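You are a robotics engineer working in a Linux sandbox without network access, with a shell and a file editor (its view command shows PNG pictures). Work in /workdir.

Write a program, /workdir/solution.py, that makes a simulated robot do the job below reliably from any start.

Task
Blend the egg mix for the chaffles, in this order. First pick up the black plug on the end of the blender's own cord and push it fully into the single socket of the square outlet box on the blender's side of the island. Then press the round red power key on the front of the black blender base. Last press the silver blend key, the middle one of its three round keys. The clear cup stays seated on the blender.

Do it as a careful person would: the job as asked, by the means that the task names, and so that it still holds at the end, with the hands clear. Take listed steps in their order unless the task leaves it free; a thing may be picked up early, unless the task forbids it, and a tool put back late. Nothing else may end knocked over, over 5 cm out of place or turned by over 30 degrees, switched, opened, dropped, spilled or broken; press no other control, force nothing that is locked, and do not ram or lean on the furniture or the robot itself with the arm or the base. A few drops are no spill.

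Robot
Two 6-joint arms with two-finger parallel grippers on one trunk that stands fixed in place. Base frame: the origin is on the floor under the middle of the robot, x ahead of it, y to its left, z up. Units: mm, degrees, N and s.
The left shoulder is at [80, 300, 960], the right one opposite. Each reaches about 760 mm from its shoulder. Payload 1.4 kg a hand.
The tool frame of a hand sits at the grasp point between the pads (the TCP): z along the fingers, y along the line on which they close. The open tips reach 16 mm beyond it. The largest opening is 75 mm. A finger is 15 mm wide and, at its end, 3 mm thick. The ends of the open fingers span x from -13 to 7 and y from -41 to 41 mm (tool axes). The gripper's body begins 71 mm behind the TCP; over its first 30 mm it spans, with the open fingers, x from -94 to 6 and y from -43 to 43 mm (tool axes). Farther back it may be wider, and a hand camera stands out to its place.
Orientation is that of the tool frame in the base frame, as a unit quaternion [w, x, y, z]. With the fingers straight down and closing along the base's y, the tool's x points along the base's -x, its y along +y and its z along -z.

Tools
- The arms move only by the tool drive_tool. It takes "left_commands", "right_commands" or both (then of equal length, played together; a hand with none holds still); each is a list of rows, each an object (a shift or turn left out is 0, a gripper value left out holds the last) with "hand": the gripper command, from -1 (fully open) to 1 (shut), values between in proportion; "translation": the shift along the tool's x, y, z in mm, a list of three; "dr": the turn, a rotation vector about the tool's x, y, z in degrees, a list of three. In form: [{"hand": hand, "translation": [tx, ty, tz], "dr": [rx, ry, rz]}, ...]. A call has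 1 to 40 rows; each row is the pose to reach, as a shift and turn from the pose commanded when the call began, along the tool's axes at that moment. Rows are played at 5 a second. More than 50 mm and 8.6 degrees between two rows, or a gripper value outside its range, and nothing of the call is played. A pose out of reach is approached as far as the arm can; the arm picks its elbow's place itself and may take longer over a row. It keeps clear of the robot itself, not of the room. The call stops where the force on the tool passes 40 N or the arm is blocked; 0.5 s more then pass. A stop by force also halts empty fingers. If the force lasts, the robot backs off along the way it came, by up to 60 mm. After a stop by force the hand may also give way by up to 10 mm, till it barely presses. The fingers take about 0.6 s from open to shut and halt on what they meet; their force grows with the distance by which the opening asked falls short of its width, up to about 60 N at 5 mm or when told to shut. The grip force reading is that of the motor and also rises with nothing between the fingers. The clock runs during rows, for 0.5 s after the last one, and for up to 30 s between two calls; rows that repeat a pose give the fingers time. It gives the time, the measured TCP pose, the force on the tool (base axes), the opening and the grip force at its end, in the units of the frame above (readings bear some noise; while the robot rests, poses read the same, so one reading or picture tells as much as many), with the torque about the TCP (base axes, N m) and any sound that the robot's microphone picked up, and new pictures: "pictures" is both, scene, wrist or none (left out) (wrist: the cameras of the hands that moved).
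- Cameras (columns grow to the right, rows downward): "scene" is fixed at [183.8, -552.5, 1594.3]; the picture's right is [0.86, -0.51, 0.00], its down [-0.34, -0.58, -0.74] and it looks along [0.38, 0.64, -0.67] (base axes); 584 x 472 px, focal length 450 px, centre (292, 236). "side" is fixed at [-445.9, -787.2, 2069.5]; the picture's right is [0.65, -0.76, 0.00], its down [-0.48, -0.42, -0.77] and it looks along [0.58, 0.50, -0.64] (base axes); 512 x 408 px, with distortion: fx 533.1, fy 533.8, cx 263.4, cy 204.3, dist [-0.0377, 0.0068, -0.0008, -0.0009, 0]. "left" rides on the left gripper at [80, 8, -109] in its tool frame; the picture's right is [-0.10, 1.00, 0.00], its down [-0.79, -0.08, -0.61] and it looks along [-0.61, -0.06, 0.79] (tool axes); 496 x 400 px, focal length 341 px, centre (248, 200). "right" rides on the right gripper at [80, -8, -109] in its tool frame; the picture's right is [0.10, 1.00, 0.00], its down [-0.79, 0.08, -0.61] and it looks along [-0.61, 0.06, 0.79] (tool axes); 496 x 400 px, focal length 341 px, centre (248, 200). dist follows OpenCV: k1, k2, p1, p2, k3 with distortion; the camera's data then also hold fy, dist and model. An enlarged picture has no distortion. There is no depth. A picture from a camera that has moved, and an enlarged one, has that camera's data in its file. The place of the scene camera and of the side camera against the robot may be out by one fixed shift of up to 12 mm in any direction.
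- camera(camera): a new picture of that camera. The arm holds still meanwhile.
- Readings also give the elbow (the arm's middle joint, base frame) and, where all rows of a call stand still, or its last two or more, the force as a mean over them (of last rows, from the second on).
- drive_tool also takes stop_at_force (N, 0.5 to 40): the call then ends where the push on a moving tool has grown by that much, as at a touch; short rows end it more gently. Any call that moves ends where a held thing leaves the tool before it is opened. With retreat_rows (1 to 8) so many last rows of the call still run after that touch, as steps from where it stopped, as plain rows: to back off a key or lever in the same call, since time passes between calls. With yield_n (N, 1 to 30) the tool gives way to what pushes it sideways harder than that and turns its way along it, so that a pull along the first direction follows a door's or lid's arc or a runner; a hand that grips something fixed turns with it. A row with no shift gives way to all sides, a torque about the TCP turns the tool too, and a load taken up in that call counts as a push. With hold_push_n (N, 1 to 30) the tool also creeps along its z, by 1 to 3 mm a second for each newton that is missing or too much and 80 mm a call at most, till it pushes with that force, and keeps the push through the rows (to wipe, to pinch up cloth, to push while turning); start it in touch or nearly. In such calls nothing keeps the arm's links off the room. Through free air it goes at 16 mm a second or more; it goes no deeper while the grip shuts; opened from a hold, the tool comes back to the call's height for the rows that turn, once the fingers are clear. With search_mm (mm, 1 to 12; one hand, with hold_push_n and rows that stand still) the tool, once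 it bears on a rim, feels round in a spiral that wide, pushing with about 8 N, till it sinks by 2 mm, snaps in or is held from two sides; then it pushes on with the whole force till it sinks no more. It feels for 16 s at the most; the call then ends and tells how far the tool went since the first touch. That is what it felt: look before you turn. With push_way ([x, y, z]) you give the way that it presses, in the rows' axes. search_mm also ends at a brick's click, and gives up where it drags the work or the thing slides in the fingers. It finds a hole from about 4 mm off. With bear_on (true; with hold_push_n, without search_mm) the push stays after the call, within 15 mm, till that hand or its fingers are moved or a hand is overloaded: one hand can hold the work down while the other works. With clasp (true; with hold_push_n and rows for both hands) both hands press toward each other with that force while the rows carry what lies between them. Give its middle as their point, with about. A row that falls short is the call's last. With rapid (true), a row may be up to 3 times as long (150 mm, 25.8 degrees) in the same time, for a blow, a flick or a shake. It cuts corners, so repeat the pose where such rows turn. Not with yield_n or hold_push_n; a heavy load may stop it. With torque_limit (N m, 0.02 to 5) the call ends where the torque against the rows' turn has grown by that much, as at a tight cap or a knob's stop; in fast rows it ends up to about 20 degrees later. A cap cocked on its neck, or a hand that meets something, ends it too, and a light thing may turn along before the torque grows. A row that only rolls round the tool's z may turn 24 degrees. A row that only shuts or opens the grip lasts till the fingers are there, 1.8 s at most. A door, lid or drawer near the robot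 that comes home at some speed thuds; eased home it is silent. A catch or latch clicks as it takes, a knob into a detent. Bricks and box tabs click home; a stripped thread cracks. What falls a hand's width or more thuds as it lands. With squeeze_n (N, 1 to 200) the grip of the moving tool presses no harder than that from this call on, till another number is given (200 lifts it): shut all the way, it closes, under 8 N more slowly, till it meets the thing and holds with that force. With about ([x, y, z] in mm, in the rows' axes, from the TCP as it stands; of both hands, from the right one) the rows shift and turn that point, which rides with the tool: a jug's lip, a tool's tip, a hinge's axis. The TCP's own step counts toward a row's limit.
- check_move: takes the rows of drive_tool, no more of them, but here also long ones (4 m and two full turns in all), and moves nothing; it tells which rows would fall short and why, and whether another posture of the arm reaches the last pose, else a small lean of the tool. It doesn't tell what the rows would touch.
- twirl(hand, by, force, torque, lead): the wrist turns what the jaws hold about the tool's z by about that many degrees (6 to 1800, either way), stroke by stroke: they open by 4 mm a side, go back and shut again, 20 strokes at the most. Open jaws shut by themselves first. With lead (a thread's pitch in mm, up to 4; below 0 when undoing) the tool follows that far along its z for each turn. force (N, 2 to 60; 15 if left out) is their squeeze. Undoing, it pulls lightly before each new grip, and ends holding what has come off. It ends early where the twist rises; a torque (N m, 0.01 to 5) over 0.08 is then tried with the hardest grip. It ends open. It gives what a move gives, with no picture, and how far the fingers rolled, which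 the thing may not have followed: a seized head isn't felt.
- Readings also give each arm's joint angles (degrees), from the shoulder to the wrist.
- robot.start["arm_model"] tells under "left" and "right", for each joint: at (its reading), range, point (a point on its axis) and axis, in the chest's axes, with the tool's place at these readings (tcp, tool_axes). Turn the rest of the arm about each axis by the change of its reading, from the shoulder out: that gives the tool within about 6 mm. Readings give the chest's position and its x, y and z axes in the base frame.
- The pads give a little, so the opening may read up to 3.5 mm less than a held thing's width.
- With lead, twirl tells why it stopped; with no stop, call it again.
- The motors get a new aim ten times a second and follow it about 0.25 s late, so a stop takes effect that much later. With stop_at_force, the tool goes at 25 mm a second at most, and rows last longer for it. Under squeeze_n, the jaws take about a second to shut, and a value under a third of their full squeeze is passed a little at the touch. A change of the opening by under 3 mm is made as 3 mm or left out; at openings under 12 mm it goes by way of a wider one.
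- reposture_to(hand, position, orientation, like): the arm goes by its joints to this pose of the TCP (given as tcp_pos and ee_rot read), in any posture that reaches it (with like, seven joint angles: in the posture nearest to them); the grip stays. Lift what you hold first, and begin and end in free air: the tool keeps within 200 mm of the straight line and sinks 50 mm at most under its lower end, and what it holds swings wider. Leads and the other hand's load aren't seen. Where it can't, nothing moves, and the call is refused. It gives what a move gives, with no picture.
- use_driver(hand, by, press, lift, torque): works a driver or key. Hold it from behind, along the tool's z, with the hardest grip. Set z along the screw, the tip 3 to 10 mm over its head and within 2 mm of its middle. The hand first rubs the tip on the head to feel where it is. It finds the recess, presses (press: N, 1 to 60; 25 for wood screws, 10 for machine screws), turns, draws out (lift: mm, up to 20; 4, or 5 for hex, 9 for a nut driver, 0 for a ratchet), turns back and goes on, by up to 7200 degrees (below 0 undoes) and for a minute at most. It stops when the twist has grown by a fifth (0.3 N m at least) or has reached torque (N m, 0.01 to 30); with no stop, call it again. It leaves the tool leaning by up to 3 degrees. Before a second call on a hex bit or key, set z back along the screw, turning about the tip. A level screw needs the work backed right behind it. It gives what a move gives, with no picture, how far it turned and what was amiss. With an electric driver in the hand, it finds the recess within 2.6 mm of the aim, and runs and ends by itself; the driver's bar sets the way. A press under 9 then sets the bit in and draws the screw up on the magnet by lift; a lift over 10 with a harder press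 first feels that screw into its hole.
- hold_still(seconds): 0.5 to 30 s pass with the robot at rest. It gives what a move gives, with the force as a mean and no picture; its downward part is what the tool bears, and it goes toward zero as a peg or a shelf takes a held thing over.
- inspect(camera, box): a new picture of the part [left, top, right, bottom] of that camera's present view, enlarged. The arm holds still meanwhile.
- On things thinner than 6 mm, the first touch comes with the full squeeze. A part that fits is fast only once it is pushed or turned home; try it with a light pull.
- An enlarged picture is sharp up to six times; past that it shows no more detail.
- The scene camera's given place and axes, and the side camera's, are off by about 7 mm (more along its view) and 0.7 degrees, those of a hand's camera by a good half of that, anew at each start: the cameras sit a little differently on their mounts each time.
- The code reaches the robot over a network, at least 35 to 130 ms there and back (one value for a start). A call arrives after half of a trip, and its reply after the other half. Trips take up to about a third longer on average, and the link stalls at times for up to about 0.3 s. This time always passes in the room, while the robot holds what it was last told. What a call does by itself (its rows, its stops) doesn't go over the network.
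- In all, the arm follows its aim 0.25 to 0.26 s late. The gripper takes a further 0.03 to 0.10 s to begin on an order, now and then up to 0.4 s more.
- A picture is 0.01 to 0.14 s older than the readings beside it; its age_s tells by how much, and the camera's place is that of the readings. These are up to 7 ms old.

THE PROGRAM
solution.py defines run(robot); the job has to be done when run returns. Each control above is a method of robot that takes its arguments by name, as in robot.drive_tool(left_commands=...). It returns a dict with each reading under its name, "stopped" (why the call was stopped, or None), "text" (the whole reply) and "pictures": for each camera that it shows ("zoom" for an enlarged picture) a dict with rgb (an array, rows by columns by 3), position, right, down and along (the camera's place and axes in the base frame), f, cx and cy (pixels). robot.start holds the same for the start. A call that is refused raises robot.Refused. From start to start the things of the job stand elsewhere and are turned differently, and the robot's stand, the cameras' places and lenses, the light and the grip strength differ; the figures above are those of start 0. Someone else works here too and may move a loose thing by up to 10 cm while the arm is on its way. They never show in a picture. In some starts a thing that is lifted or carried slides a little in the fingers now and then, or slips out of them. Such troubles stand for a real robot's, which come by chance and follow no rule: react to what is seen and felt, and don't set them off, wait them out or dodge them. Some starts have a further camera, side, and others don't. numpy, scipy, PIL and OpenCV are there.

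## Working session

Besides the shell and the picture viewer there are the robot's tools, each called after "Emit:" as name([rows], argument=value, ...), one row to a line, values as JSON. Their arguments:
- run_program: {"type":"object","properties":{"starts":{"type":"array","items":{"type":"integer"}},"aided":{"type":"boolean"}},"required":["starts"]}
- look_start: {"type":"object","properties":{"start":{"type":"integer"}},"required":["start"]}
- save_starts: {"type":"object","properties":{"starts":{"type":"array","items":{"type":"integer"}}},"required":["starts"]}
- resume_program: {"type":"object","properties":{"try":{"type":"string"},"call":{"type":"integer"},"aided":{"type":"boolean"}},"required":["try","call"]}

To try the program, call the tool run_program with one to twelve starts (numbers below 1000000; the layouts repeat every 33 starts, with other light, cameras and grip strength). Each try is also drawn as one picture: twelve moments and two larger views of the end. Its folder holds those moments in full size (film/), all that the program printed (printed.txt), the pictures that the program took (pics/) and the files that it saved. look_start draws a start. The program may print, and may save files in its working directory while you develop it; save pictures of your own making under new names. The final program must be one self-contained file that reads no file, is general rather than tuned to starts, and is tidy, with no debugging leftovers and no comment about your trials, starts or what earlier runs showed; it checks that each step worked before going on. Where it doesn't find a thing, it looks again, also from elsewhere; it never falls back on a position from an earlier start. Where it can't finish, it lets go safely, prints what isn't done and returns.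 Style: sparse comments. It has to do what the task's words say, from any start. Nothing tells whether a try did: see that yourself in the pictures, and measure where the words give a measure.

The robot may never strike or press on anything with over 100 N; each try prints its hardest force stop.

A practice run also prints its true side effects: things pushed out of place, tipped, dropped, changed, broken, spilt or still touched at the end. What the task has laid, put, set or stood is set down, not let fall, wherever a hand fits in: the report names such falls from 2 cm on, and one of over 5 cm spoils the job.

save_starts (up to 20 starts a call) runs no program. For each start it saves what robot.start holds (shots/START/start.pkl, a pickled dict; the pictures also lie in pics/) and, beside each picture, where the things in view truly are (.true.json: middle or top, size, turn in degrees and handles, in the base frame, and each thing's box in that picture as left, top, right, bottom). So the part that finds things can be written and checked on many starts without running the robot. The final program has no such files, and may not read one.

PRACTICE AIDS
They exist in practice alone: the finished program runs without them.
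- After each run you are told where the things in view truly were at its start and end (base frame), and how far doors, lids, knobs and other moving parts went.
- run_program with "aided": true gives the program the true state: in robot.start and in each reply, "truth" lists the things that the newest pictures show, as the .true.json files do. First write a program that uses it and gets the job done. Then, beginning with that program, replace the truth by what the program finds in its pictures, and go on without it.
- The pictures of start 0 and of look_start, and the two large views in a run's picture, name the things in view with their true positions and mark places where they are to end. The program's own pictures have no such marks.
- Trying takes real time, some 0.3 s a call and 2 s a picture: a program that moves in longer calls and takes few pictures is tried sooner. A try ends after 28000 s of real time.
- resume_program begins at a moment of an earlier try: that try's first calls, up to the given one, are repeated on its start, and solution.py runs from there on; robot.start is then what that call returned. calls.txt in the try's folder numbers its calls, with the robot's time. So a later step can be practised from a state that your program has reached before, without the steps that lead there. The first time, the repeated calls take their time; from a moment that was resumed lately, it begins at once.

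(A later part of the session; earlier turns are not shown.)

```bash
cd /workdir; cat src/d_arm.py src/cc_things.py
```

```text
# -------------------------------------------------------------------- arms

JOINTS = [0, 1, 3, 4, 5, 6]
STIFFNESS = np.array([80, 80, 80, 10, 10, 10.0])     # N m per radian
JOINT_MARGINS = [[0, 0], [0, 0], [14, 0], [4, -4], [4, -4], [0, 0]]
OPEN, SHUT = -1.0, 1.0


class Failed(Exception):
    """The job cannot go on."""


class Missed(Failed):
    """The plug is not where or as it should be; another go may help."""


def between(A, B, step, turn):
    d = offset(A, B)
    count = max(1, int(np.ceil(max(norm(d[:3]) / step, norm(d[3:]) / turn))))
    return [nudged(A, d[:3] * i / count, d[3:] * i / count) for i in range(1, count + 1)]


def opening(width):
    return 1 - width / 37.5


class Arm:
    """One arm and its camera. pose is the reading, corrected by what the camera has seen."""

    def __init__(self, robot, side):
        self.robot, self.side = robot, side
        model, chest = robot.start['arm_model'][side], np.array(robot.start['chest position'])
        self.rest, self.range, self.points, self.axes = (
            np.array(model[k], float)[JOINTS] for k in ('at', 'range', 'point', 'axis'))
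        self.points, self.axes = self.points + chest, unit(self.axes)
        self.home = pose(model['tcp'] + chest, Rotation.from_matrix(np.transpose(model['tool_axes'])).as_matrix())
        self.error = np.zeros(6)    # the shift and turn from the reading to the true pose
        self.held = None            # the plug's pose in this hand
        self.heard = ''
        self.read(robot.start)
        self.aim = self.reading
        picture = robot.start['pictures'][side]
        self.size = np.array(picture['rgb'].shape[1::-1])
        self.f = picture['f']
        self.mount = self.given_mount = inv(self.reading) @ frame_of(picture)
        self.calibrated = self.calibrate(View(picture))

    def corrected(self, T, sign=1):
        return nudged(T, sign * self.error[:3], sign * self.error[3:])

    @property
    def pose(self):
        return self.corrected(self.reading)

    @pose.setter
    def pose(self, T):
        self.error = offset(self.reading, T)

    @property
    def command(self):
        return self.corrected(self.aim)

    def read(self, reply):
        w, *xyz = reply[self.side + '_ee_rot']
        self.reading = pose(reply[self.side + '_tcp_pos'], Rotation.from_quat([*xyz, w]).as_matrix())
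        self.joints = np.array(reply[self.side + '_joint angles'])[JOINTS]
        self.width = reply[self.side + '_grip_width']
        self.heard += reply.get('heard') or ''

    def calibrate(self, view):
        """Find how the camera sits on its mount from the fingers that it shows."""
        fingers, view.hiders = finger_shape(self.width), []
        score, hand = locate(view, fingers, around(view, self.pose, (-12, -6, 0, 6, 12)), 12, (4, 0.1), 3)
        if score > 0.7:
            self.mount = inv(hand) @ view.frame
        dbg('calib', self.side, score, offset(self.pose, hand))  #DBG
        return score > 0.7

    def correct(self, seen, true, sigma):
        """Correct the reading so that a thing seen at one pose comes to lie at its true one."""
        J = np.eye(6)
        J[:3, 3:] = np.radians(np.cross(np.eye(3), seen[:3, 3] - self.pose[:3, 3])).T
        usual = np.array([3, 3, 6, 3, 3, 3.0])
        A = np.vstack([J / np.array(sigma)[:, None], np.diag(1 / usual)])
        d = np.linalg.lstsq(A, np.r_[offset(seen, true) / sigma, np.zeros(6)], rcond=None)[0]
        change = nudged(self.pose, d[:3], d[3:]) @ inv(self.pose)
        self.pose = change @ self.pose
        return change

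    def forward(self, joints):
        """The tool's pose and its Jacobian (mm and degrees per degree)."""
        turns = rot((joints - self.rest)[..., None] * self.axes)
        steps = pose(self.points - (turns @ self.points[..., None])[..., 0], turns)
        links = np.stack(list(itertools.accumulate(np.moveaxis(steps, -3, 0), np.matmul)), -3)
        T = self.corrected(links[..., -1, :, :] @ self.home)
        points, axes = ((links[..., :3, :3] @ v[..., None])[..., 0] for v in (self.points, self.axes))
        levers = T[..., None, :3, 3] - points - links[..., :3, 3]
        return T, np.concatenate([np.radians(np.cross(axes, levers)), axes], -1).swapaxes(-1, -2)

    def solve(self, goals):
        """Joint angles for one pose or many, and by how many degrees they keep off their limits."""
        joints, scale = np.broadcast_to(self.rest, np.shape(goals)[:-2] + (6,)), np.repeat([1, 3.5], 3)
        for _ in range(14):
            T, J = self.forward(joints)
            error, J = offset(T, goals) * scale, J * scale[:, None]
            JT = J.swapaxes(-1, -2)
            step = (JT @ np.linalg.solve(J @ JT + 0.01 * np.eye(6), error[..., None]))[..., 0]
            joints = np.clip(joints + step / np.maximum(1, abs(step).max(-1, keepdims=True) / 30), *self.range.T)
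        low, high = (self.range + JOINT_MARGINS).T
        return joints, np.where(norm(error, axis=-1) < 0.3, np.minimum(joints - low, high - joints).min(-1), -100)

    def spare(self, *goals):
        """By how many degrees the joints keep off their limits at all these poses."""
        return np.min([self.solve(T)[1] for T in goals], 0)

    def sight(self, grasp):
        """1 where the camera sees the plug from its side at this pose in the plug's frame, 0 where from an end."""
        return norm(unit(apply(grasp, self.mount[:3, 3]) - PLUG.middle)[..., :2], axis=-1)

    def frames(self, T, point):
        """Whether a point is in the camera's picture with the hand at T."""
        seen = apply(inv(T @ self.mount), point)
        return (abs(seen[..., :2]) * self.f < 0.45 * self.size * seen[..., 2:]).all(-1)

    def raised(self, T, height):
        """A pose in reach over T, as near to a height as can be; the hand may turn a little for it."""
        rise, pitch, yaw = combinations(np.linspace(0, max(0, height - T[2, 3]), 9), (0, 8, 16, 24), (0, -15, 15, -30, 30))
        pitched = nudged(T, turn=np.outer(pitch, unit(np.cross(T[:3, 2], Z))))
        poses = nudged(pitched, np.outer(rise, Z), np.outer(yaw, Z))
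        return poses[np.argmax(rise - 1.5 * pitch - 1.5 * abs(yaw) - 1e3 * (self.solve(poses)[1] < 4))]

    def path(self, A, B, step, turn):
        """Poses from A to B: straight where the arm can follow, else nearer to the way that its joints take."""
        line = np.array(between(A, B, step, turn))
        arc = self.forward(np.linspace(*self.solve(np.array([A, B]))[0], len(line) + 1)[1:])[0]
        ways = [line] if gap(A, B)[1] < 45 else []
        ways += [pose((line + part * (arc - line))[:, :3, 3], arc[:, :3, :3]) for part in (0, 0.3, 0.6, 1)]
        way = next((way for way in ways if self.solve(way)[1].min() > -3), ways[0])
        return [*way[:-1], B]

    def play(self, poses, grip=None, **options):
        """Drive through commanded poses."""
        poses = [self.aim] + [self.corrected(T, -1) for T in poses]
        poses = [T for A, B in zip(poses, poses[1:]) for T in between(A, B, 48, 8.3)]
        for first in range(0, len(poses), 40):
            aims = poses[first:first + 40]
            rows = [dict(translation=T[:3, 3].tolist(), dr=turn_of(T).tolist()) for T in inv(self.aim) @ aims]
            if grip is not None:
                rows[0]['hand'] = grip
            reply = self.robot.drive_tool(**{self.side + '_commands': rows}, **options)
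            self.read(reply)
            short = reply['stopped'] or gap(self.reading, aims[-1])[0] > 30
            self.aim = self.reading if short else aims[-1]
            if gap(self.reading, aims[-1])[0] > 22 and not reply['stopped']: dbg('SHORT', self.side, offset(self.reading, aims[-1]), self.joints, desc(aims[-1]), self.solve(self.corrected(np.array(aims)))[1].round(), {k: v for k, v in reply.items() if not k.startswith(('left', 'right', 'chest', 'text', 'truth', 'pict', 'clock')) and v})  #DBG
            if reply['stopped']: dbg('STOP', self.side, reply['stopped'])  #DBG
            if short:
                break

    def move(self, *goals, step=35, turn=7, **options):
        """Go by the poses, making up for the way the hand now lags behind its command."""
        lag = offset(self.pose, self.command)
        poses = [T for A, B in zip((self.pose, *goals), goals) for T in self.path(A, B, step, turn)]
        self.play([nudged(T, lag[:3], lag[3:]) for T in poses + poses[-1:]], **options)

    def settle(self, goal, within=2.0, **options):
        for _ in range(3):
            self.move(goal, **options)
            if gap(self.pose, goal)[0] < within:
                break

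    def grip(self, command):
        self.play([self.command] * 3, command)

    def pushing(self, T, force, at):
        """The pose to command so that the soft arm stands at T while the point `at` pushes with force."""
        joints = self.solve(T)[0]
        here, J = self.forward(joints)
        torque = (np.degrees(J[:3]).T @ force + J[3:].T @ np.cross(at - T[:3, 3], force)) / 1000
        return self.forward(joints + np.degrees(torque / STIFFNESS))[0] @ inv(here) @ T

    def hiders(self, margin=1.0):
        return [(finger_shape(self.width, margin), self.pose), (PALM, self.pose)]

    def view(self, picture):
        self.reading = frame_of(picture) @ inv(self.given_mount)
        return View(picture, self.pose @ self.mount, self.hiders())

    def look(self, box=None):
        if box is None:
            return self.view(self.robot.camera(camera=self.side)['pictures'][self.side])
        return self.view(self.robot.inspect(camera=self.side, box=[int(round(n)) for n in box])['pictures']['zoom'])

    def zoom(self, at, size):
        """An enlarged picture about a place, size mm high."""
        x, y, z = apply(inv(self.pose @ self.mount), at)
        z = max(z, 30)
        half = np.clip(size * self.f / z / self.size[1], 1 / 6, 1) * self.size / 2
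        middle = np.clip(np.array([x, y]) * self.f / z + self.size / 2, half, self.size - half)
        return self.look(np.r_[middle - half, middle + half])

    def lookouts(self, at, azimuth, dip, distance):
        """Poses in reach that show a place clear of the fingers, the nearest to the wish first."""
        changes = itertools.product((0, -10, 10, -20, 20), (0, -5, -10, -15), (0, 30, 60, 100, 150))
        for turn, flatter, farther in sorted(changes, key=lambda c: abs(c[0]) / 7 - c[1] / 5 + c[2] / 40):
            eye = at - rot(Z * (azimuth + turn)) @ rot(Y * (dip + flatter)) @ X * (distance + farther)
            R = pointing(azimuth + turn, 66 - dip - flatter)
            T = pose(eye - R @ self.mount[:3, 3], R)
            if self.solve(T)[1] > 3:
                yield T
# ------------------------------------------------------------------ things

def plug_shape():
    """Origin: the middle of the face that bears the pins. z: toward the cord. x: the way the cord bends."""
    pieces = [loft((0, 15, 9, 4.4), (1, 16, 10, 5.4), (7.6, 16, 10, 5.4), (13.7, 13.5, 9.9, 4.9)),
              loft((13.7, 13.5, 9.9, 4.9), (27.9, 14, 10.2, 5.4), (36, 6.6, 7, 5)),
              loft((36, 6, 6, 6), (48, 3.9, 3.9, 3.9))]
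    for side in (-1, 1):
        pieces.append(loft((0, 2.4, 2.4, 2.4), (-17, 2.4, 2.4, 2.4), (-19, 1.2, 1.2, 1.2), at=(9.5 * side, 0), steps=4))
        pieces.append(loft((0, 0.75, 3.2, 0), (-12, 0.75, 3.2, 0), at=(6.35 * side, 0), steps=1))
    return Shape(pieces, step=1.0)


def socket_shape():
    """Origin: the middle of the plate's top. x: from slot to slot. y: toward the earth hole."""
    arc = np.linspace(0, np.pi / 2, 5)
    top = [(2.5 * np.sin(t) - 3, 39.5 + r, 39.5 + r, r) for t, r in zip(arc, 2.5 * np.cos(arc))]
    marks = [oblong(6.35, 0, 1.15, 4.45), oblong(-6.35, 0, 1.15, 3.45), circle(0, 11.9, 2.5),
             circle(0, 0, 17.8), circle(0, 0, 17.3)[:, ::-1]]
    for y in (-30, 30):
        marks += [circle(0, y, 3), oblong(0, y, 2.8, 0.4)]
    groove = np.array([[(36, -40.5, -8.4), (-36, -40.5, -8.4)]])
    marks = [(np.vstack(marks), Z)] + [(groove @ R.T, -R[:, 1]) for R in rot(np.outer(range(0, 360, 90), Z))]
    return Shape([loft((-45, 42, 42, 2.5), *top, steps=4)], marks, 1.2, 0.004, light=True, floor=-6)


def panel_shape():
    """Origin: the face of the middle key. x: to the right. z: out of the panel."""
    keys = [loft((-4, 10.7, 10.7, 10.7), (0, 10.7, 10.7, 10.7), at=(x, 0), steps=7) for x in (-36, 0, 36)]
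    marks = [oblong(0, 33.3, 21.8, 9.3), oblong(0, 18.3, 54.4, 45.4), oblong(0, 18.3, 53.6, 44.6)]
    return Shape(keys, [(np.vstack(marks) - Z * 4, Z)], 1.5, 0.004)


def finger_shape(width, margin=0):
    """Both fingers in the tool frame."""
    sections = [(16, -3.5, 5.3, 2), (-12.5, -25.9, 6, 7.5), (-53, -49, 7, 24), (-72, -55, 7, 28)]
    pieces = []
    for side in (-1, 1):
        rings = [[(x, side * (width / 2 + y), z + margin) for x, thick in ((back - margin, 2), (front + margin, t))
                  for y in (-margin, thick + margin)] for z, back, front, t in sections]
        pieces += [np.vstack(rings[:2]), np.vstack(rings[1:])]
    return Shape(pieces, step=1.0, contrast=0.003, floor=-40)


@functools.lru_cache
def hand_shape(width):
    """Fingers, palm, wrist and camera in the tool frame."""
    wrist = loft((-90, 34, 34, 34), (-210, 38, 38, 38), at=(-44, 0), steps=3)
    camera = apply(pose([84, 0, -116], rot(Y * -37.6)), loft((-14, 14, 21, 0), (14, 14, 21, 0), steps=1))
    bar = loft((-122, 48, 13, 0), (-108, 48, 13, 0), at=(36, 0), steps=1)
    palm = loft((-66, 49, 50, 0), (-100, 49, 50, 0), at=(-43, 0), steps=1)
    return Shape(finger_shape(width).pieces + [palm, wrist, camera, bar])


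@functools.lru_cache
def resting_poses():
    """The plug on its pins, leaning and lying, at every turn, over the origin."""
    turns = [rot(Z * turn) for turn in range(0, 180, 15)]
    for lean, spin in itertools.product((23, 45, 68, 92), (0, 45, 90, 135)):
        count = int(24 * np.sin(np.radians(lean)) ** 0.5)
        turns += [rot(Z * turn * 360 / count) @ rot(X * lean) @ rot(Z * spin) for turn in range(count)]
    R = np.array(turns)
    return pose(np.c_[-R[:, :2] @ PLUG.middle, -(R[:, 2] @ PLUG.corners.T).min(1)], R)


PLUG, SOCKET, PANEL = plug_shape(), socket_shape(), panel_shape()
PALM = Shape([loft((-62, 52, 50, 5), (-150, 52, 50, 5), at=(-43, 0))])
BLENDER = Shape([loft((0, 93, 114, 20), (212, 76, 80, 20)), loft((212, 55, 55, 55), (380, 55, 55, 55), at=(0, 20))])
OUTLET = Shape([loft((-45, 56, 56, 8), (8, 56, 56, 8))])      # the socket's box, with room to spare
WORKTOP = 914
PLATE_HEIGHT, KEY_HEIGHT = 45, 103        # above the worktop
PANEL_SLOPE = rot(X * 66.4)
BASE_BEHIND_KEYS = 94
DARK, READY, RUNNING = range(3)       # what the display shows
KEYS = {'power': -36 * X, 'blend': 0 * X}
PIN_TIPS, WAIST, NECK = -19 * Z, 19 * Z, 44 * Z       # in the plug's frame
HALF_TURN = pose(R=rot(Z * 180))
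PAD, FINGERTIP = np.array([-1, 0, 9.0]), np.array([1, 0, 16.0])
```

```bash
cd /workdir; cat src/a_geom.py src/b_shape.py src/c_view.py
```

```text
"""Plug the blender in, then press its power key and its blend key."""
import functools
import itertools

import cv2
import numpy as np
from numpy.lib.stride_tricks import sliding_window_view
from numpy.linalg import inv, norm
from scipy.spatial import ConvexHull
from scipy.spatial.transform import Rotation

X, Y, Z = np.eye(3)


# ---------------------------------------------------------------- geometry

def unit(v):
    return v / (norm(v, axis=-1, keepdims=True) + 1e-12)


def rot(degrees):
    degrees = np.array(degrees, float)
    return Rotation.from_rotvec(degrees.reshape(-1, 3), degrees=True).as_matrix().reshape(degrees.shape + (3,))


def turn_of(R):
    return Rotation.from_matrix(R[..., :3, :3].reshape(-1, 3, 3)).as_rotvec(degrees=True).reshape(R.shape[:-2] + (3,))


def pose(at=(0, 0, 0), R=np.eye(3)):
    T = np.zeros(np.broadcast_shapes(np.shape(at)[:-1], R.shape[:-2]) + (4, 4))
    T[..., :3, :3], T[..., :3, 3], T[..., 3, 3] = R, at, 1
    return T


def apply(T, points):
    """One pose on many points, or many poses on one point."""
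    return np.asarray(points, float) @ T[..., :3, :3].swapaxes(-1, -2) + T[..., :3, 3]


def placed(R, point, at):
    """The pose with axes R whose own point lies at a place."""
    return pose(at - R @ point, R)


def nudged(T, shift=(0, 0, 0), turn=(0, 0, 0)):
    return pose(T[..., :3, 3] + shift, rot(turn) @ T[..., :3, :3])


def backed(T, back, up=0):
    return nudged(T, Z * up - T[..., :3, 2] * back)


def offset(A, B):
    """Shift (mm) and turn (degrees) that take pose A to pose B, in base axes."""
    return np.concatenate([(B - A)[..., :3, 3], turn_of(B @ inv(A))], -1)


def gap(A, B):
    d = offset(A, B)
    return norm(d[:3]), norm(d[3:])


def heading(v):
    return np.degrees(np.arctan2(v[..., 1], v[..., 0]))


def level(azimuth):
    return rot(Z * azimuth) @ X


def pointing(azimuth, tilt, roll=0):
    """Hand axes with the fingers raised by tilt from straight down, toward azimuth."""
    turn = np.multiply.outer
    return rot(turn(azimuth, Z)) @ rot(turn(tilt, -Y)) @ np.diag([-1.0, 1.0, -1.0]) @ rot(turn(roll, Z))


def combinations(*values):
    return np.array(list(itertools.product(*values)), float).T


# ------------------------------------------------------------------ shapes

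def ring(z, a, b, r, at=(0, 0), steps=5):
    """A rounded rectangle with half sides a and b at height z."""
    r = min(r, a, b)
    angle = np.linspace(0, np.pi / 2, steps)
    quarter = np.c_[a - r + r * np.cos(angle), b - r + r * np.sin(angle)]
    xy = np.vstack([quarter * s for s in ((1, 1), (-1, 1), (-1, -1), (1, -1))]) + at
    return np.c_[xy, np.full(len(xy), z)]


def loft(*sections, **options):
    return np.vstack([ring(*s, **options) for s in sections])


def loop(points):
    points = np.asarray(points, float)
    return np.stack([points, np.roll(points, -1, 0)], 1)


def oblong(x, y, a, b):
    return loop([(x - a, y - b, 0), (x + a, y - b, 0), (x + a, y + b, 0), (x - a, y + b, 0)])


def circle(x, y, r, z=0):
    angle = np.arange(32) * np.pi / 16
    return loop(np.c_[x + r * np.cos(angle), y + r * np.sin(angle), np.full(32, z)])


def spread(segments, step):
    """Evenly spaced points on a list of segments, with their directions."""
    along = segments[:, 1] - segments[:, 0]
    length = norm(along, axis=1)
    ends = np.cumsum(length)
    s = np.arange(step / 2, ends[-1], step)
    i = np.searchsorted(ends, s)
    tangent = along[i] / length[i, None]
    return segments[i, 1] - tangent * (ends[i] - s)[:, None], tangent, i


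class Shape:
    """A union of convex pieces, with marks: (segments, the way their face looks).

    A light shape is brighter than what lies round it and than its marks. Its outline below floor is left out.
    """

    def __init__(self, pieces, marks=(), step=1.5, contrast=0.001, light=False, floor=-np.inf):
        hulls = [ConvexHull(p) for p in pieces]
        self.pieces = [h.points[h.vertices] for h in hulls]
        planes = [np.unique(h.equations.round(5), axis=0) for h in hulls]
        self.planes = np.vstack(planes)
        self.first = np.cumsum([0] + [len(p) for p in planes[:-1]])
        self.marks = [(spread(m, step)[:2], face) for m, face in marks]
        self.step, self.contrast, self.light, self.floor = step, contrast, light, floor
        corners = np.vstack(self.pieces)
        self.middle = (corners.min(0) + corners.max(0)) / 2
        self.radius = norm(corners - self.middle, axis=1).max()
        self.corners = corners
        self.sketches = {}

    def skin(self):
        """Points on the surface, for tests of clearance."""
        edges = np.vstack([piece[ConvexHull(piece).simplices[:, :2]] for piece in self.pieces])
        return np.vstack([self.corners, spread(edges, 25)[0]])

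    def depth(self, eye, points):
        """How far before each point its ray from the eye enters the shape (-inf: a miss)."""
        rays = points - eye
        reach = norm(rays, axis=1)
        slope = (rays / reach[:, None]) @ self.planes[:, :3].T
        t = -(self.planes[:, :3] @ eye + self.planes[:, 3]) / np.where(slope == 0, 1e-12, slope)
        enter = np.maximum.reduceat(np.where(slope < 0, t, 0), self.first, axis=1)
        leave = np.minimum.reduceat(np.where(slope >= 0, t, np.inf), self.first, axis=1)
        return reach - np.where(enter < leave, enter, np.inf).min(1)

    def distance(self, points):
        """A lower bound on each point's distance from the shape; below 0 inside it."""
        d = points @ self.planes[:, :3].T + self.planes[:, 3]
        return np.maximum.reduceat(d, self.first, axis=1).min(1)

    def outline(self, eye):
        """Points of the visible edges, as seen from eye, with their outward normals."""
        ahead = unit(self.middle - eye)
        right = unit(np.cross(ahead, np.eye(3)[np.argmin(abs(ahead))]))
        axes = np.stack([right, np.cross(ahead, right), ahead], 1)
        reach = norm(self.middle - eye)
        segments = []
        for piece in self.pieces:
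            seen = (piece - eye) @ axes
            flat = (seen[:, :2] / seen[:, 2:] * reach).astype(np.float32)
            segments.append(loop(piece[cv2.convexHull(flat, returnPoints=False)[:, 0]]))
        points, tangent, _ = spread(np.vstack(segments), self.step)
        across = np.cross(tangent, unit(points - eye))
        normals = unit(across)
        keep = (self.depth(eye, points + 0.3 * normals) < -2) & (points[:, 2] > self.floor)
        keep &= np.random.default_rng(0).random(len(points)) < norm(across, axis=1)
        found = [(points[keep], normals[keep])]
        for (points, tangent), face in self.marks:
            rays = unit(points - eye)
            keep = (rays @ face < -0.15) & (self.depth(eye, points) < 2)
            found.append((points[keep], unit(np.cross(tangent, rays))[keep]))
        return [np.vstack(part) for part in zip(*found)]

    def sketch(self, toward, edges=64, fills=16):
        """A fixed number of outline points and inner points for a way of looking."""
        key = tuple(np.round(toward * 9).astype(int))
        if key not in self.sketches:
            ahead = unit(np.array(key, float))
            eye = self.middle - ahead * 8 * self.radius
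            points, normals = self.outline(eye)
            pick = np.linspace(0, len(points) - 1, edges).astype(int)
            inner = points - normals * self.radius * 0.12
            deep = np.ones(len(inner), bool)
            for side in (np.cross(normals, ahead), -np.cross(normals, ahead), -normals):
                deep &= np.isfinite(self.depth(eye, inner + side * self.radius * 0.1))
            inner = np.vstack([inner[deep], self.middle])
            inner = inner[np.linspace(0, len(inner) - 1, fills).astype(int)]
            self.sketches[key] = points[pick], normals[pick], inner
        return self.sketches[key]


# ---------------------------------------------------------------- pictures

def frame_of(picture):
    axes = np.stack([picture[k] for k in ('right', 'down', 'along')], 1)
    return pose(picture['position'], Rotation.from_matrix(axes).as_matrix())


class View:
    """A picture and its camera. hiders: (shape, pose) pairs that stand in the way."""

    def __init__(self, picture, frame=None, hiders=()):
        self.rgb = picture['rgb']
        self.size = np.array(self.rgb.shape[1::-1])
        self.f = float(picture['f'])
        self.centre = np.array([picture['cx'], picture['cy']]) - 0.5
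        self.frame = frame_of(picture) if frame is None else frame
        self.hiders = list(hiders)
        self.tone = cv2.GaussianBlur(np.sqrt(self.rgb / np.float32(255) + 0.01), (0, 0), 0.6)
        fine = self.tone - cv2.GaussianBlur(self.tone, (0, 0), 2)
        self.rough = np.sqrt(sum((cv2.Sobel(fine, -1, *d) / 8) ** 2 for d in ((1, 0), (0, 1))).mean(2))
        # The level of noise and texture that an edge has to stand out from.
        self.grain = cv2.medianBlur(np.clip(self.rough * 8000, 4, 255).astype(np.uint8), 31) / np.float32(8000)
        r, _, b = np.moveaxis(cv2.blur(self.tone, (5, 5)), 2, 0)
        smooth = 1 / (1 + (cv2.blur(self.rough, (5, 5)) / (2 * np.percentile(self.grain, 10))) ** 2)
        self.plain = smooth - np.clip((r - b) / (r + b) * 10 - 1.5, 0, 1)
        self.maps = {}

    @property
    def eye(self):
        return self.frame[:3, 3]

    def shift(self, T):
        self.frame = T @ self.frame
        self.hiders = [(shape, T @ place) for shape, place in self.hiders]

    def project(self, points):
        seen = apply(inv(self.frame), points)
        return seen[..., :2] / np.maximum(seen[..., 2:], 1) * self.f + self.centre

    def ray(self, pixel):
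        flat = (np.asarray(pixel, float) - self.centre) / self.f
        return unit(np.concatenate([flat, np.ones_like(flat[..., :1])], -1) @ self.frame[:3, :3].T)

    def on_level(self, pixel, z):
        ray = self.ray(pixel)
        return self.eye + ray * (z - self.eye[2]) / np.minimum(ray[..., 2:], -1e-3)

    def shows(self, points, margin=4):
        pixels = self.project(points)
        seen = ((pixels > margin) & (pixels < self.size - margin)).all(1)
        for shape, place in self.hiders:
            back = inv(place)
            seen &= shape.depth(apply(back, self.eye), apply(back, points)) < 0
        return seen

    def profiles(self, pixels, normals, reach, shape):
        """Strength (0 to 1) of a sharp edge at each pixel's distance along the normals."""
        across = np.arange(-reach - 5, reach + 6)[None, None, :, None]
        along = np.arange(-3, 4)[None, :, None, None]
        n = normals[:, None, None]
        grid = (pixels[:, None, None] + across * n + along * n[..., ::-1] * [1, -1]).astype(np.float32)
        grid = grid.reshape(len(pixels), -1, 2)
        line = cv2.remap(self.tone, grid, None, cv2.INTER_LINEAR, borderMode=cv2.BORDER_REPLICATE)
        line = line.reshape(len(pixels), 7, -1, 3).mean(1)
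        slope = (line[:, 2:] - line[:, :-2]) / 2
        sharp = slope[:, 4:-4] - (slope[:, 1:-7] + slope[:, 7:-1]) / 2
        sharp = np.where(sharp * slope[:, 4:-4] > 0, np.minimum(abs(sharp), abs(slope[:, 4:-4])), 0)
        power = (sharp ** 2).mean(2)
        if shape.light:
            power *= slope[:, 4:-4].sum(2) < 0
        around = cv2.dilate(power, np.ones((1, 5), np.uint8))
        u, v = pixels.round().astype(int).T
        return power / (around + (1.5 * self.grain[v, u, None]) ** 2 + shape.contrast ** 2)

    def evidence(self, cell, contrast):
        """Coarse maps of edges, one for each of 8 directions, and a last one of smooth grey."""
        if (cell, contrast) not in self.maps:
            size = tuple(int(n) for n in self.size // cell)
            pool = np.ones((2 * cell + 1,) * 2, np.uint8)
            floor = (2 * self.grain) ** 2 + contrast ** 2
            v, u = np.mgrid[-8:9, -8:9].astype(np.float32)
            maps = []
            for angle in np.arange(8) * np.pi / 8:
                n, t = u * np.cos(angle) + v * np.sin(angle), v * np.cos(angle) - u * np.sin(angle)
                narrow, wide = (n * np.exp(-0.5 * ((n / s) ** 2 + (t / 2.5) ** 2)) for s in (0.7, 2.2))
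                kernel = narrow / (narrow * n).sum() - wide / (wide * n).sum()
                power = (cv2.filter2D(self.tone, -1, kernel.astype(np.float32)) ** 2).mean(2)
                maps.append(cv2.dilate(power / (power + floor), pool))
            usual = cv2.blur(np.mean(maps, 0), (9 * cell,) * 2)
            maps = [m - 0.5 * usual for m in maps]
            maps.append(self.plain)
            maps = [m[cell // 2::cell, cell // 2::cell][:size[1], :size[0]] for m in maps]
            self.maps[cell, contrast] = np.clip(np.array(maps) * 100, -100, 100).astype(np.int8)
        return self.maps[cell, contrast]


def edge_terms(view, shape, T, reach):
    """Edge profiles along the shape's outline, and how a change of pose moves each point."""
    points, normals = shape.outline(apply(inv(T), view.eye))
    points, normals = apply(T, points), normals @ T[:3, :3].T
    seen = view.shows(points)
    share = seen.mean()
    points, normals = points[seen], normals[seen]
    if len(points) < 12:
        return None
    pixels = view.project(points)
    tangent = view.project(points + 0.1 * np.cross(normals, unit(points - view.eye))) - pixels
    flat = unit(tangent[:, ::-1] * [1, -1])
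    scale = ((view.project(points + 0.1 * normals) - pixels) * flat).sum(1) * 10
    flat, scale = flat * np.sign(scale)[:, None], abs(scale)
    lever = np.cross(points - T[:3, 3], normals) * np.pi / 180
    return view.profiles(pixels, flat, reach, shape), np.c_[normals, lever] * scale[:, None], share


def support(view, shape, T):
    """Mean edge strength on the visible outline, and the share of it that is visible."""
    terms = edge_terms(view, shape, T, 1)
    return (0.0, 0.0) if terms is None else (terms[0].max(1).mean(), terms[2])


def fit(views, shape, T, trust=(20, 10), slack=None, start=None, blur=(2, 1.2, 0.7, 0.4, 0.2)):
    """Fit a shape's pose to the edges in several views.

    trust: how far (mm, degrees) the pose may lie from T; slack: the same for what each
    view sees, from the common pose. Returns the common pose and each view's own.
    """
    def weight(sigma):
        sigma = np.asarray(sigma, float)
        return np.diag(1 / (np.repeat(sigma, 3) if len(sigma) == 2 else sigma) ** 2)

    prior, count = T, len(views)
    own = [S.copy() for S in start or [T] * count]
    slack = [weight(s) for s in slack or [(0.02, 0.02)] * count]
    for width in blur:
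        terms = []
        for view, S in zip(views, own):
            sigma = max(0.8, width * view.f / norm(S[:3, 3] - view.eye))
            reach = int(2.5 * sigma + 2)
            terms.append((edge_terms(view, shape, S, reach), sigma, np.arange(-reach, reach + 1)))
        step = np.zeros((count + 1, 6))
        for _ in range(5):
            A, b = np.zeros((count + 1, 6, count + 1, 6)), np.zeros((count + 1, 6))
            A[0, :, 0] += weight(trust)
            b[0] += weight(trust) @ offset(T, prior)
            for i, (found, sigma, s) in enumerate(terms, 1):
                W, apart = slack[i - 1], offset(T, own[i - 1])
                A[0, :, 0] += W
                A[i, :, i] += W
                A[0, :, i] -= W
                A[i, :, 0] -= W
                b[0] += W @ apart
                b[i] -= W @ apart
                if found is not None:
                    strength, J, _ = found
                    near = strength ** 2 * np.exp(-0.5 * ((s - (J @ step[i])[:, None]) / sigma) ** 2)
                    mass = near.sum(1) + 1e-9
                    w = mass / (mass + 0.25) / (sigma ** 2 + 1)
                    A[i, :, i] += J.T @ (J * w[:, None])
                    b[i] += J.T @ (w * (near @ s) / mass)
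            step = np.linalg.solve(A.reshape(b.size, -1), b.ravel()).reshape(-1, 6)
        T, *own = [nudged(S, d[:3], d[3:]) for S, d in zip([T] + own, step)]
    return T, own


def scan(view, shape, poses, span, grain=1.0):
    """Slide each pose across the picture by up to span mm; gives scores and the best places."""
    poses = np.array(poses)
    middles = poses[:, :3, :3] @ shape.middle + poses[:, :3, 3]
    scale = view.f / max(60, np.median((middles - view.eye) @ view.frame[:3, 2]))
    cell = max(1, round(grain * scale))
    half = int(np.ceil(span * scale / cell))
    side = 2 * half + 1
    maps = np.pad(view.evidence(cell, shape.contrast), ((0, 0), (side, side), (side, side)))
    windows = sliding_window_view(maps, (side, side), axis=(1, 2))
    towards = np.einsum('nji,nj->ni', poses[:, :3, :3], unit(middles - view.eye))
    edge, normal, fill = (np.array(part) @ poses[:, :3, :3].transpose(0, 2, 1)
                          for part in zip(*map(shape.sketch, towards)))
    points = np.concatenate([edge, fill], 1) + poses[:, None, :3, 3]
    pixels = view.project(points)
    count = edge.shape[1]
    tangent = np.cross(normal, unit(points[:, :count] - view.eye))
    du, dv = np.moveaxis(view.project(points[:, :count] + tangent) - pixels[:, :count], 2, 0)
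    kind = np.full(points.shape[:2], 8)
    kind[:, :count] = np.round(np.arctan2(du, -dv) * 8 / np.pi).astype(int) % 8
    corner = np.clip((pixels + 0.5) // cell + side - half, 0, np.array(windows.shape[2:0:-1]) - 1).astype(int)
    scores, places = [], []
    for i in range(0, len(poses), 50):
        total = windows[kind[i:i + 50], corner[i:i + 50, :, 1], corner[i:i + 50, :, 0]]
        total = total.sum(1, dtype=np.int16).reshape(len(total), -1)
        scores.append(total.max(1) / (100 * kind.shape[1]))
        places.append(total.argmax(1))
    slide = (np.stack(np.divmod(np.concatenate(places), side)[::-1], 1) - half) * cell
    reach = norm(middles - view.eye, axis=1, keepdims=True)
    poses[:, :3, 3] += view.eye + view.ray(view.project(middles) + slide) * reach - middles
    return np.concatenate(scores), poses


def quality(view, shape, T):
    """Edge support, marked down where much of the outline is out of sight."""
    strength, share = support(view, shape, T)
    return strength * min(1, 0.4 + share)


def likeness(view, shape, T):
    """Like quality, but the inside has to be smooth and grey too."""
    inner = apply(T, shape.sketch(T[:3, :3].T @ unit(apply(T, shape.middle) - view.eye))[2])
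    inner = inner[view.shows(inner)]
    if len(inner) < 4:
        return 0.0
    u, v = view.project(inner).round().astype(int).T
    return quality(view, shape, T) - 0.5 * max(0, 0.6 - view.plain[v, u].mean())


def locate(view, shape, poses, span, trust=(10, 4), tries=6, judge=quality):
    """The best fit near any of the poses, as (score, pose)."""
    scores, places = scan(view, shape, poses, span)
    found = [(0.0, poses[0])]
    for i in np.argsort(-scores)[:tries]:
        T = fit([view], shape, places[i], trust)[0]
        if gap(places[i], T)[1] < 3 * trust[1]:
            found.append((judge(view, shape, T), T))
    return max(found, key=lambda f: f[0])


def around(view, T, depths=(0,), turns=()):
    """A pose, moved along the line of sight and turned about each axis."""
    ray = unit(T[:3, 3] - view.eye)
    turns = [np.zeros(3)] + [axis * t for t in turns for axis in (X, Y, Z, -X, -Y, -Z)]
    return [nudged(T, ray * d, turn) for d in depths for turn in turns]


def blobs(strength, levels, smallest):
    """Outlines of the patches above each level."""
    for threshold in levels:
        mask = cv2.morphologyEx((strength > threshold).astype(np.uint8), cv2.MORPH_OPEN, np.ones((3, 3)))
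        for contour in cv2.findContours(mask, cv2.RETR_EXTERNAL, cv2.CHAIN_APPROX_NONE)[0]:
            if cv2.contourArea(contour) > smallest:
                yield contour[:, 0].astype(np.float32)


def distinct(ranked, apart, count):
    """The best of (score, pose) pairs that lie apart from one another."""
    kept = []
    for score, T in sorted(ranked, key=lambda r: -r[0]):
        if all(norm(T[:3, 3] - K[:3, 3]) > apart for _, K in kept):
            kept.append((score, T))
            if len(kept) == count:
                break
    return kept


def white_squares(view):
    """Poses of what may be the socket's plate."""
    found = []
    for contour in blobs(view.rgb.min(2), range(60, 250, 15), 150):
        flat = view.on_level(contour, WORKTOP + PLATE_HEIGHT)[:, :2].astype(np.float32)
        middle, (a, b), angle = cv2.minAreaRect(flat)
        filled = cv2.contourArea(flat) / (a * b + 1)
        if 62 < min(a, b) and max(a, b) < 135 and filled > 0.7:
            score = filled - abs(np.log(a / 90)) - abs(np.log(b / 90))
            found.append((score, pose([*middle, WORKTOP + PLATE_HEIGHT], rot(Z * angle))))
    return [T for _, T in distinct(found, 40, 3)]


def red_discs(view):
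    """Places of what may be the power key."""
    r, g, b = np.moveaxis(cv2.blur(view.rgb.astype(np.float32), (3, 3)), 2, 0)
    found = []
    for contour in blobs((r - 1.8 * g + 0.8 * b) / (r + 30), (0.14, 0.18, 0.22, 0.27, 0.33), 40):
        middle, (a, b), _ = cv2.fitEllipse(contour)
        filled = cv2.contourArea(contour) / (np.pi / 4 * a * b + 1)
        place = view.eye + view.ray(middle) * view.f * 21 / (max(a, b) + 1)
        if 0.9 < filled < 1.1 and min(a, b) > 0.5 * max(a, b) and abs(place[2] - WORKTOP - KEY_HEIGHT) < 70:
            found.append((min(a, b) / max(a, b) - 5 * abs(1 - filled), pose(place)))
    return [T[:3, 3] for _, T in distinct(found, 60, 3)]
```

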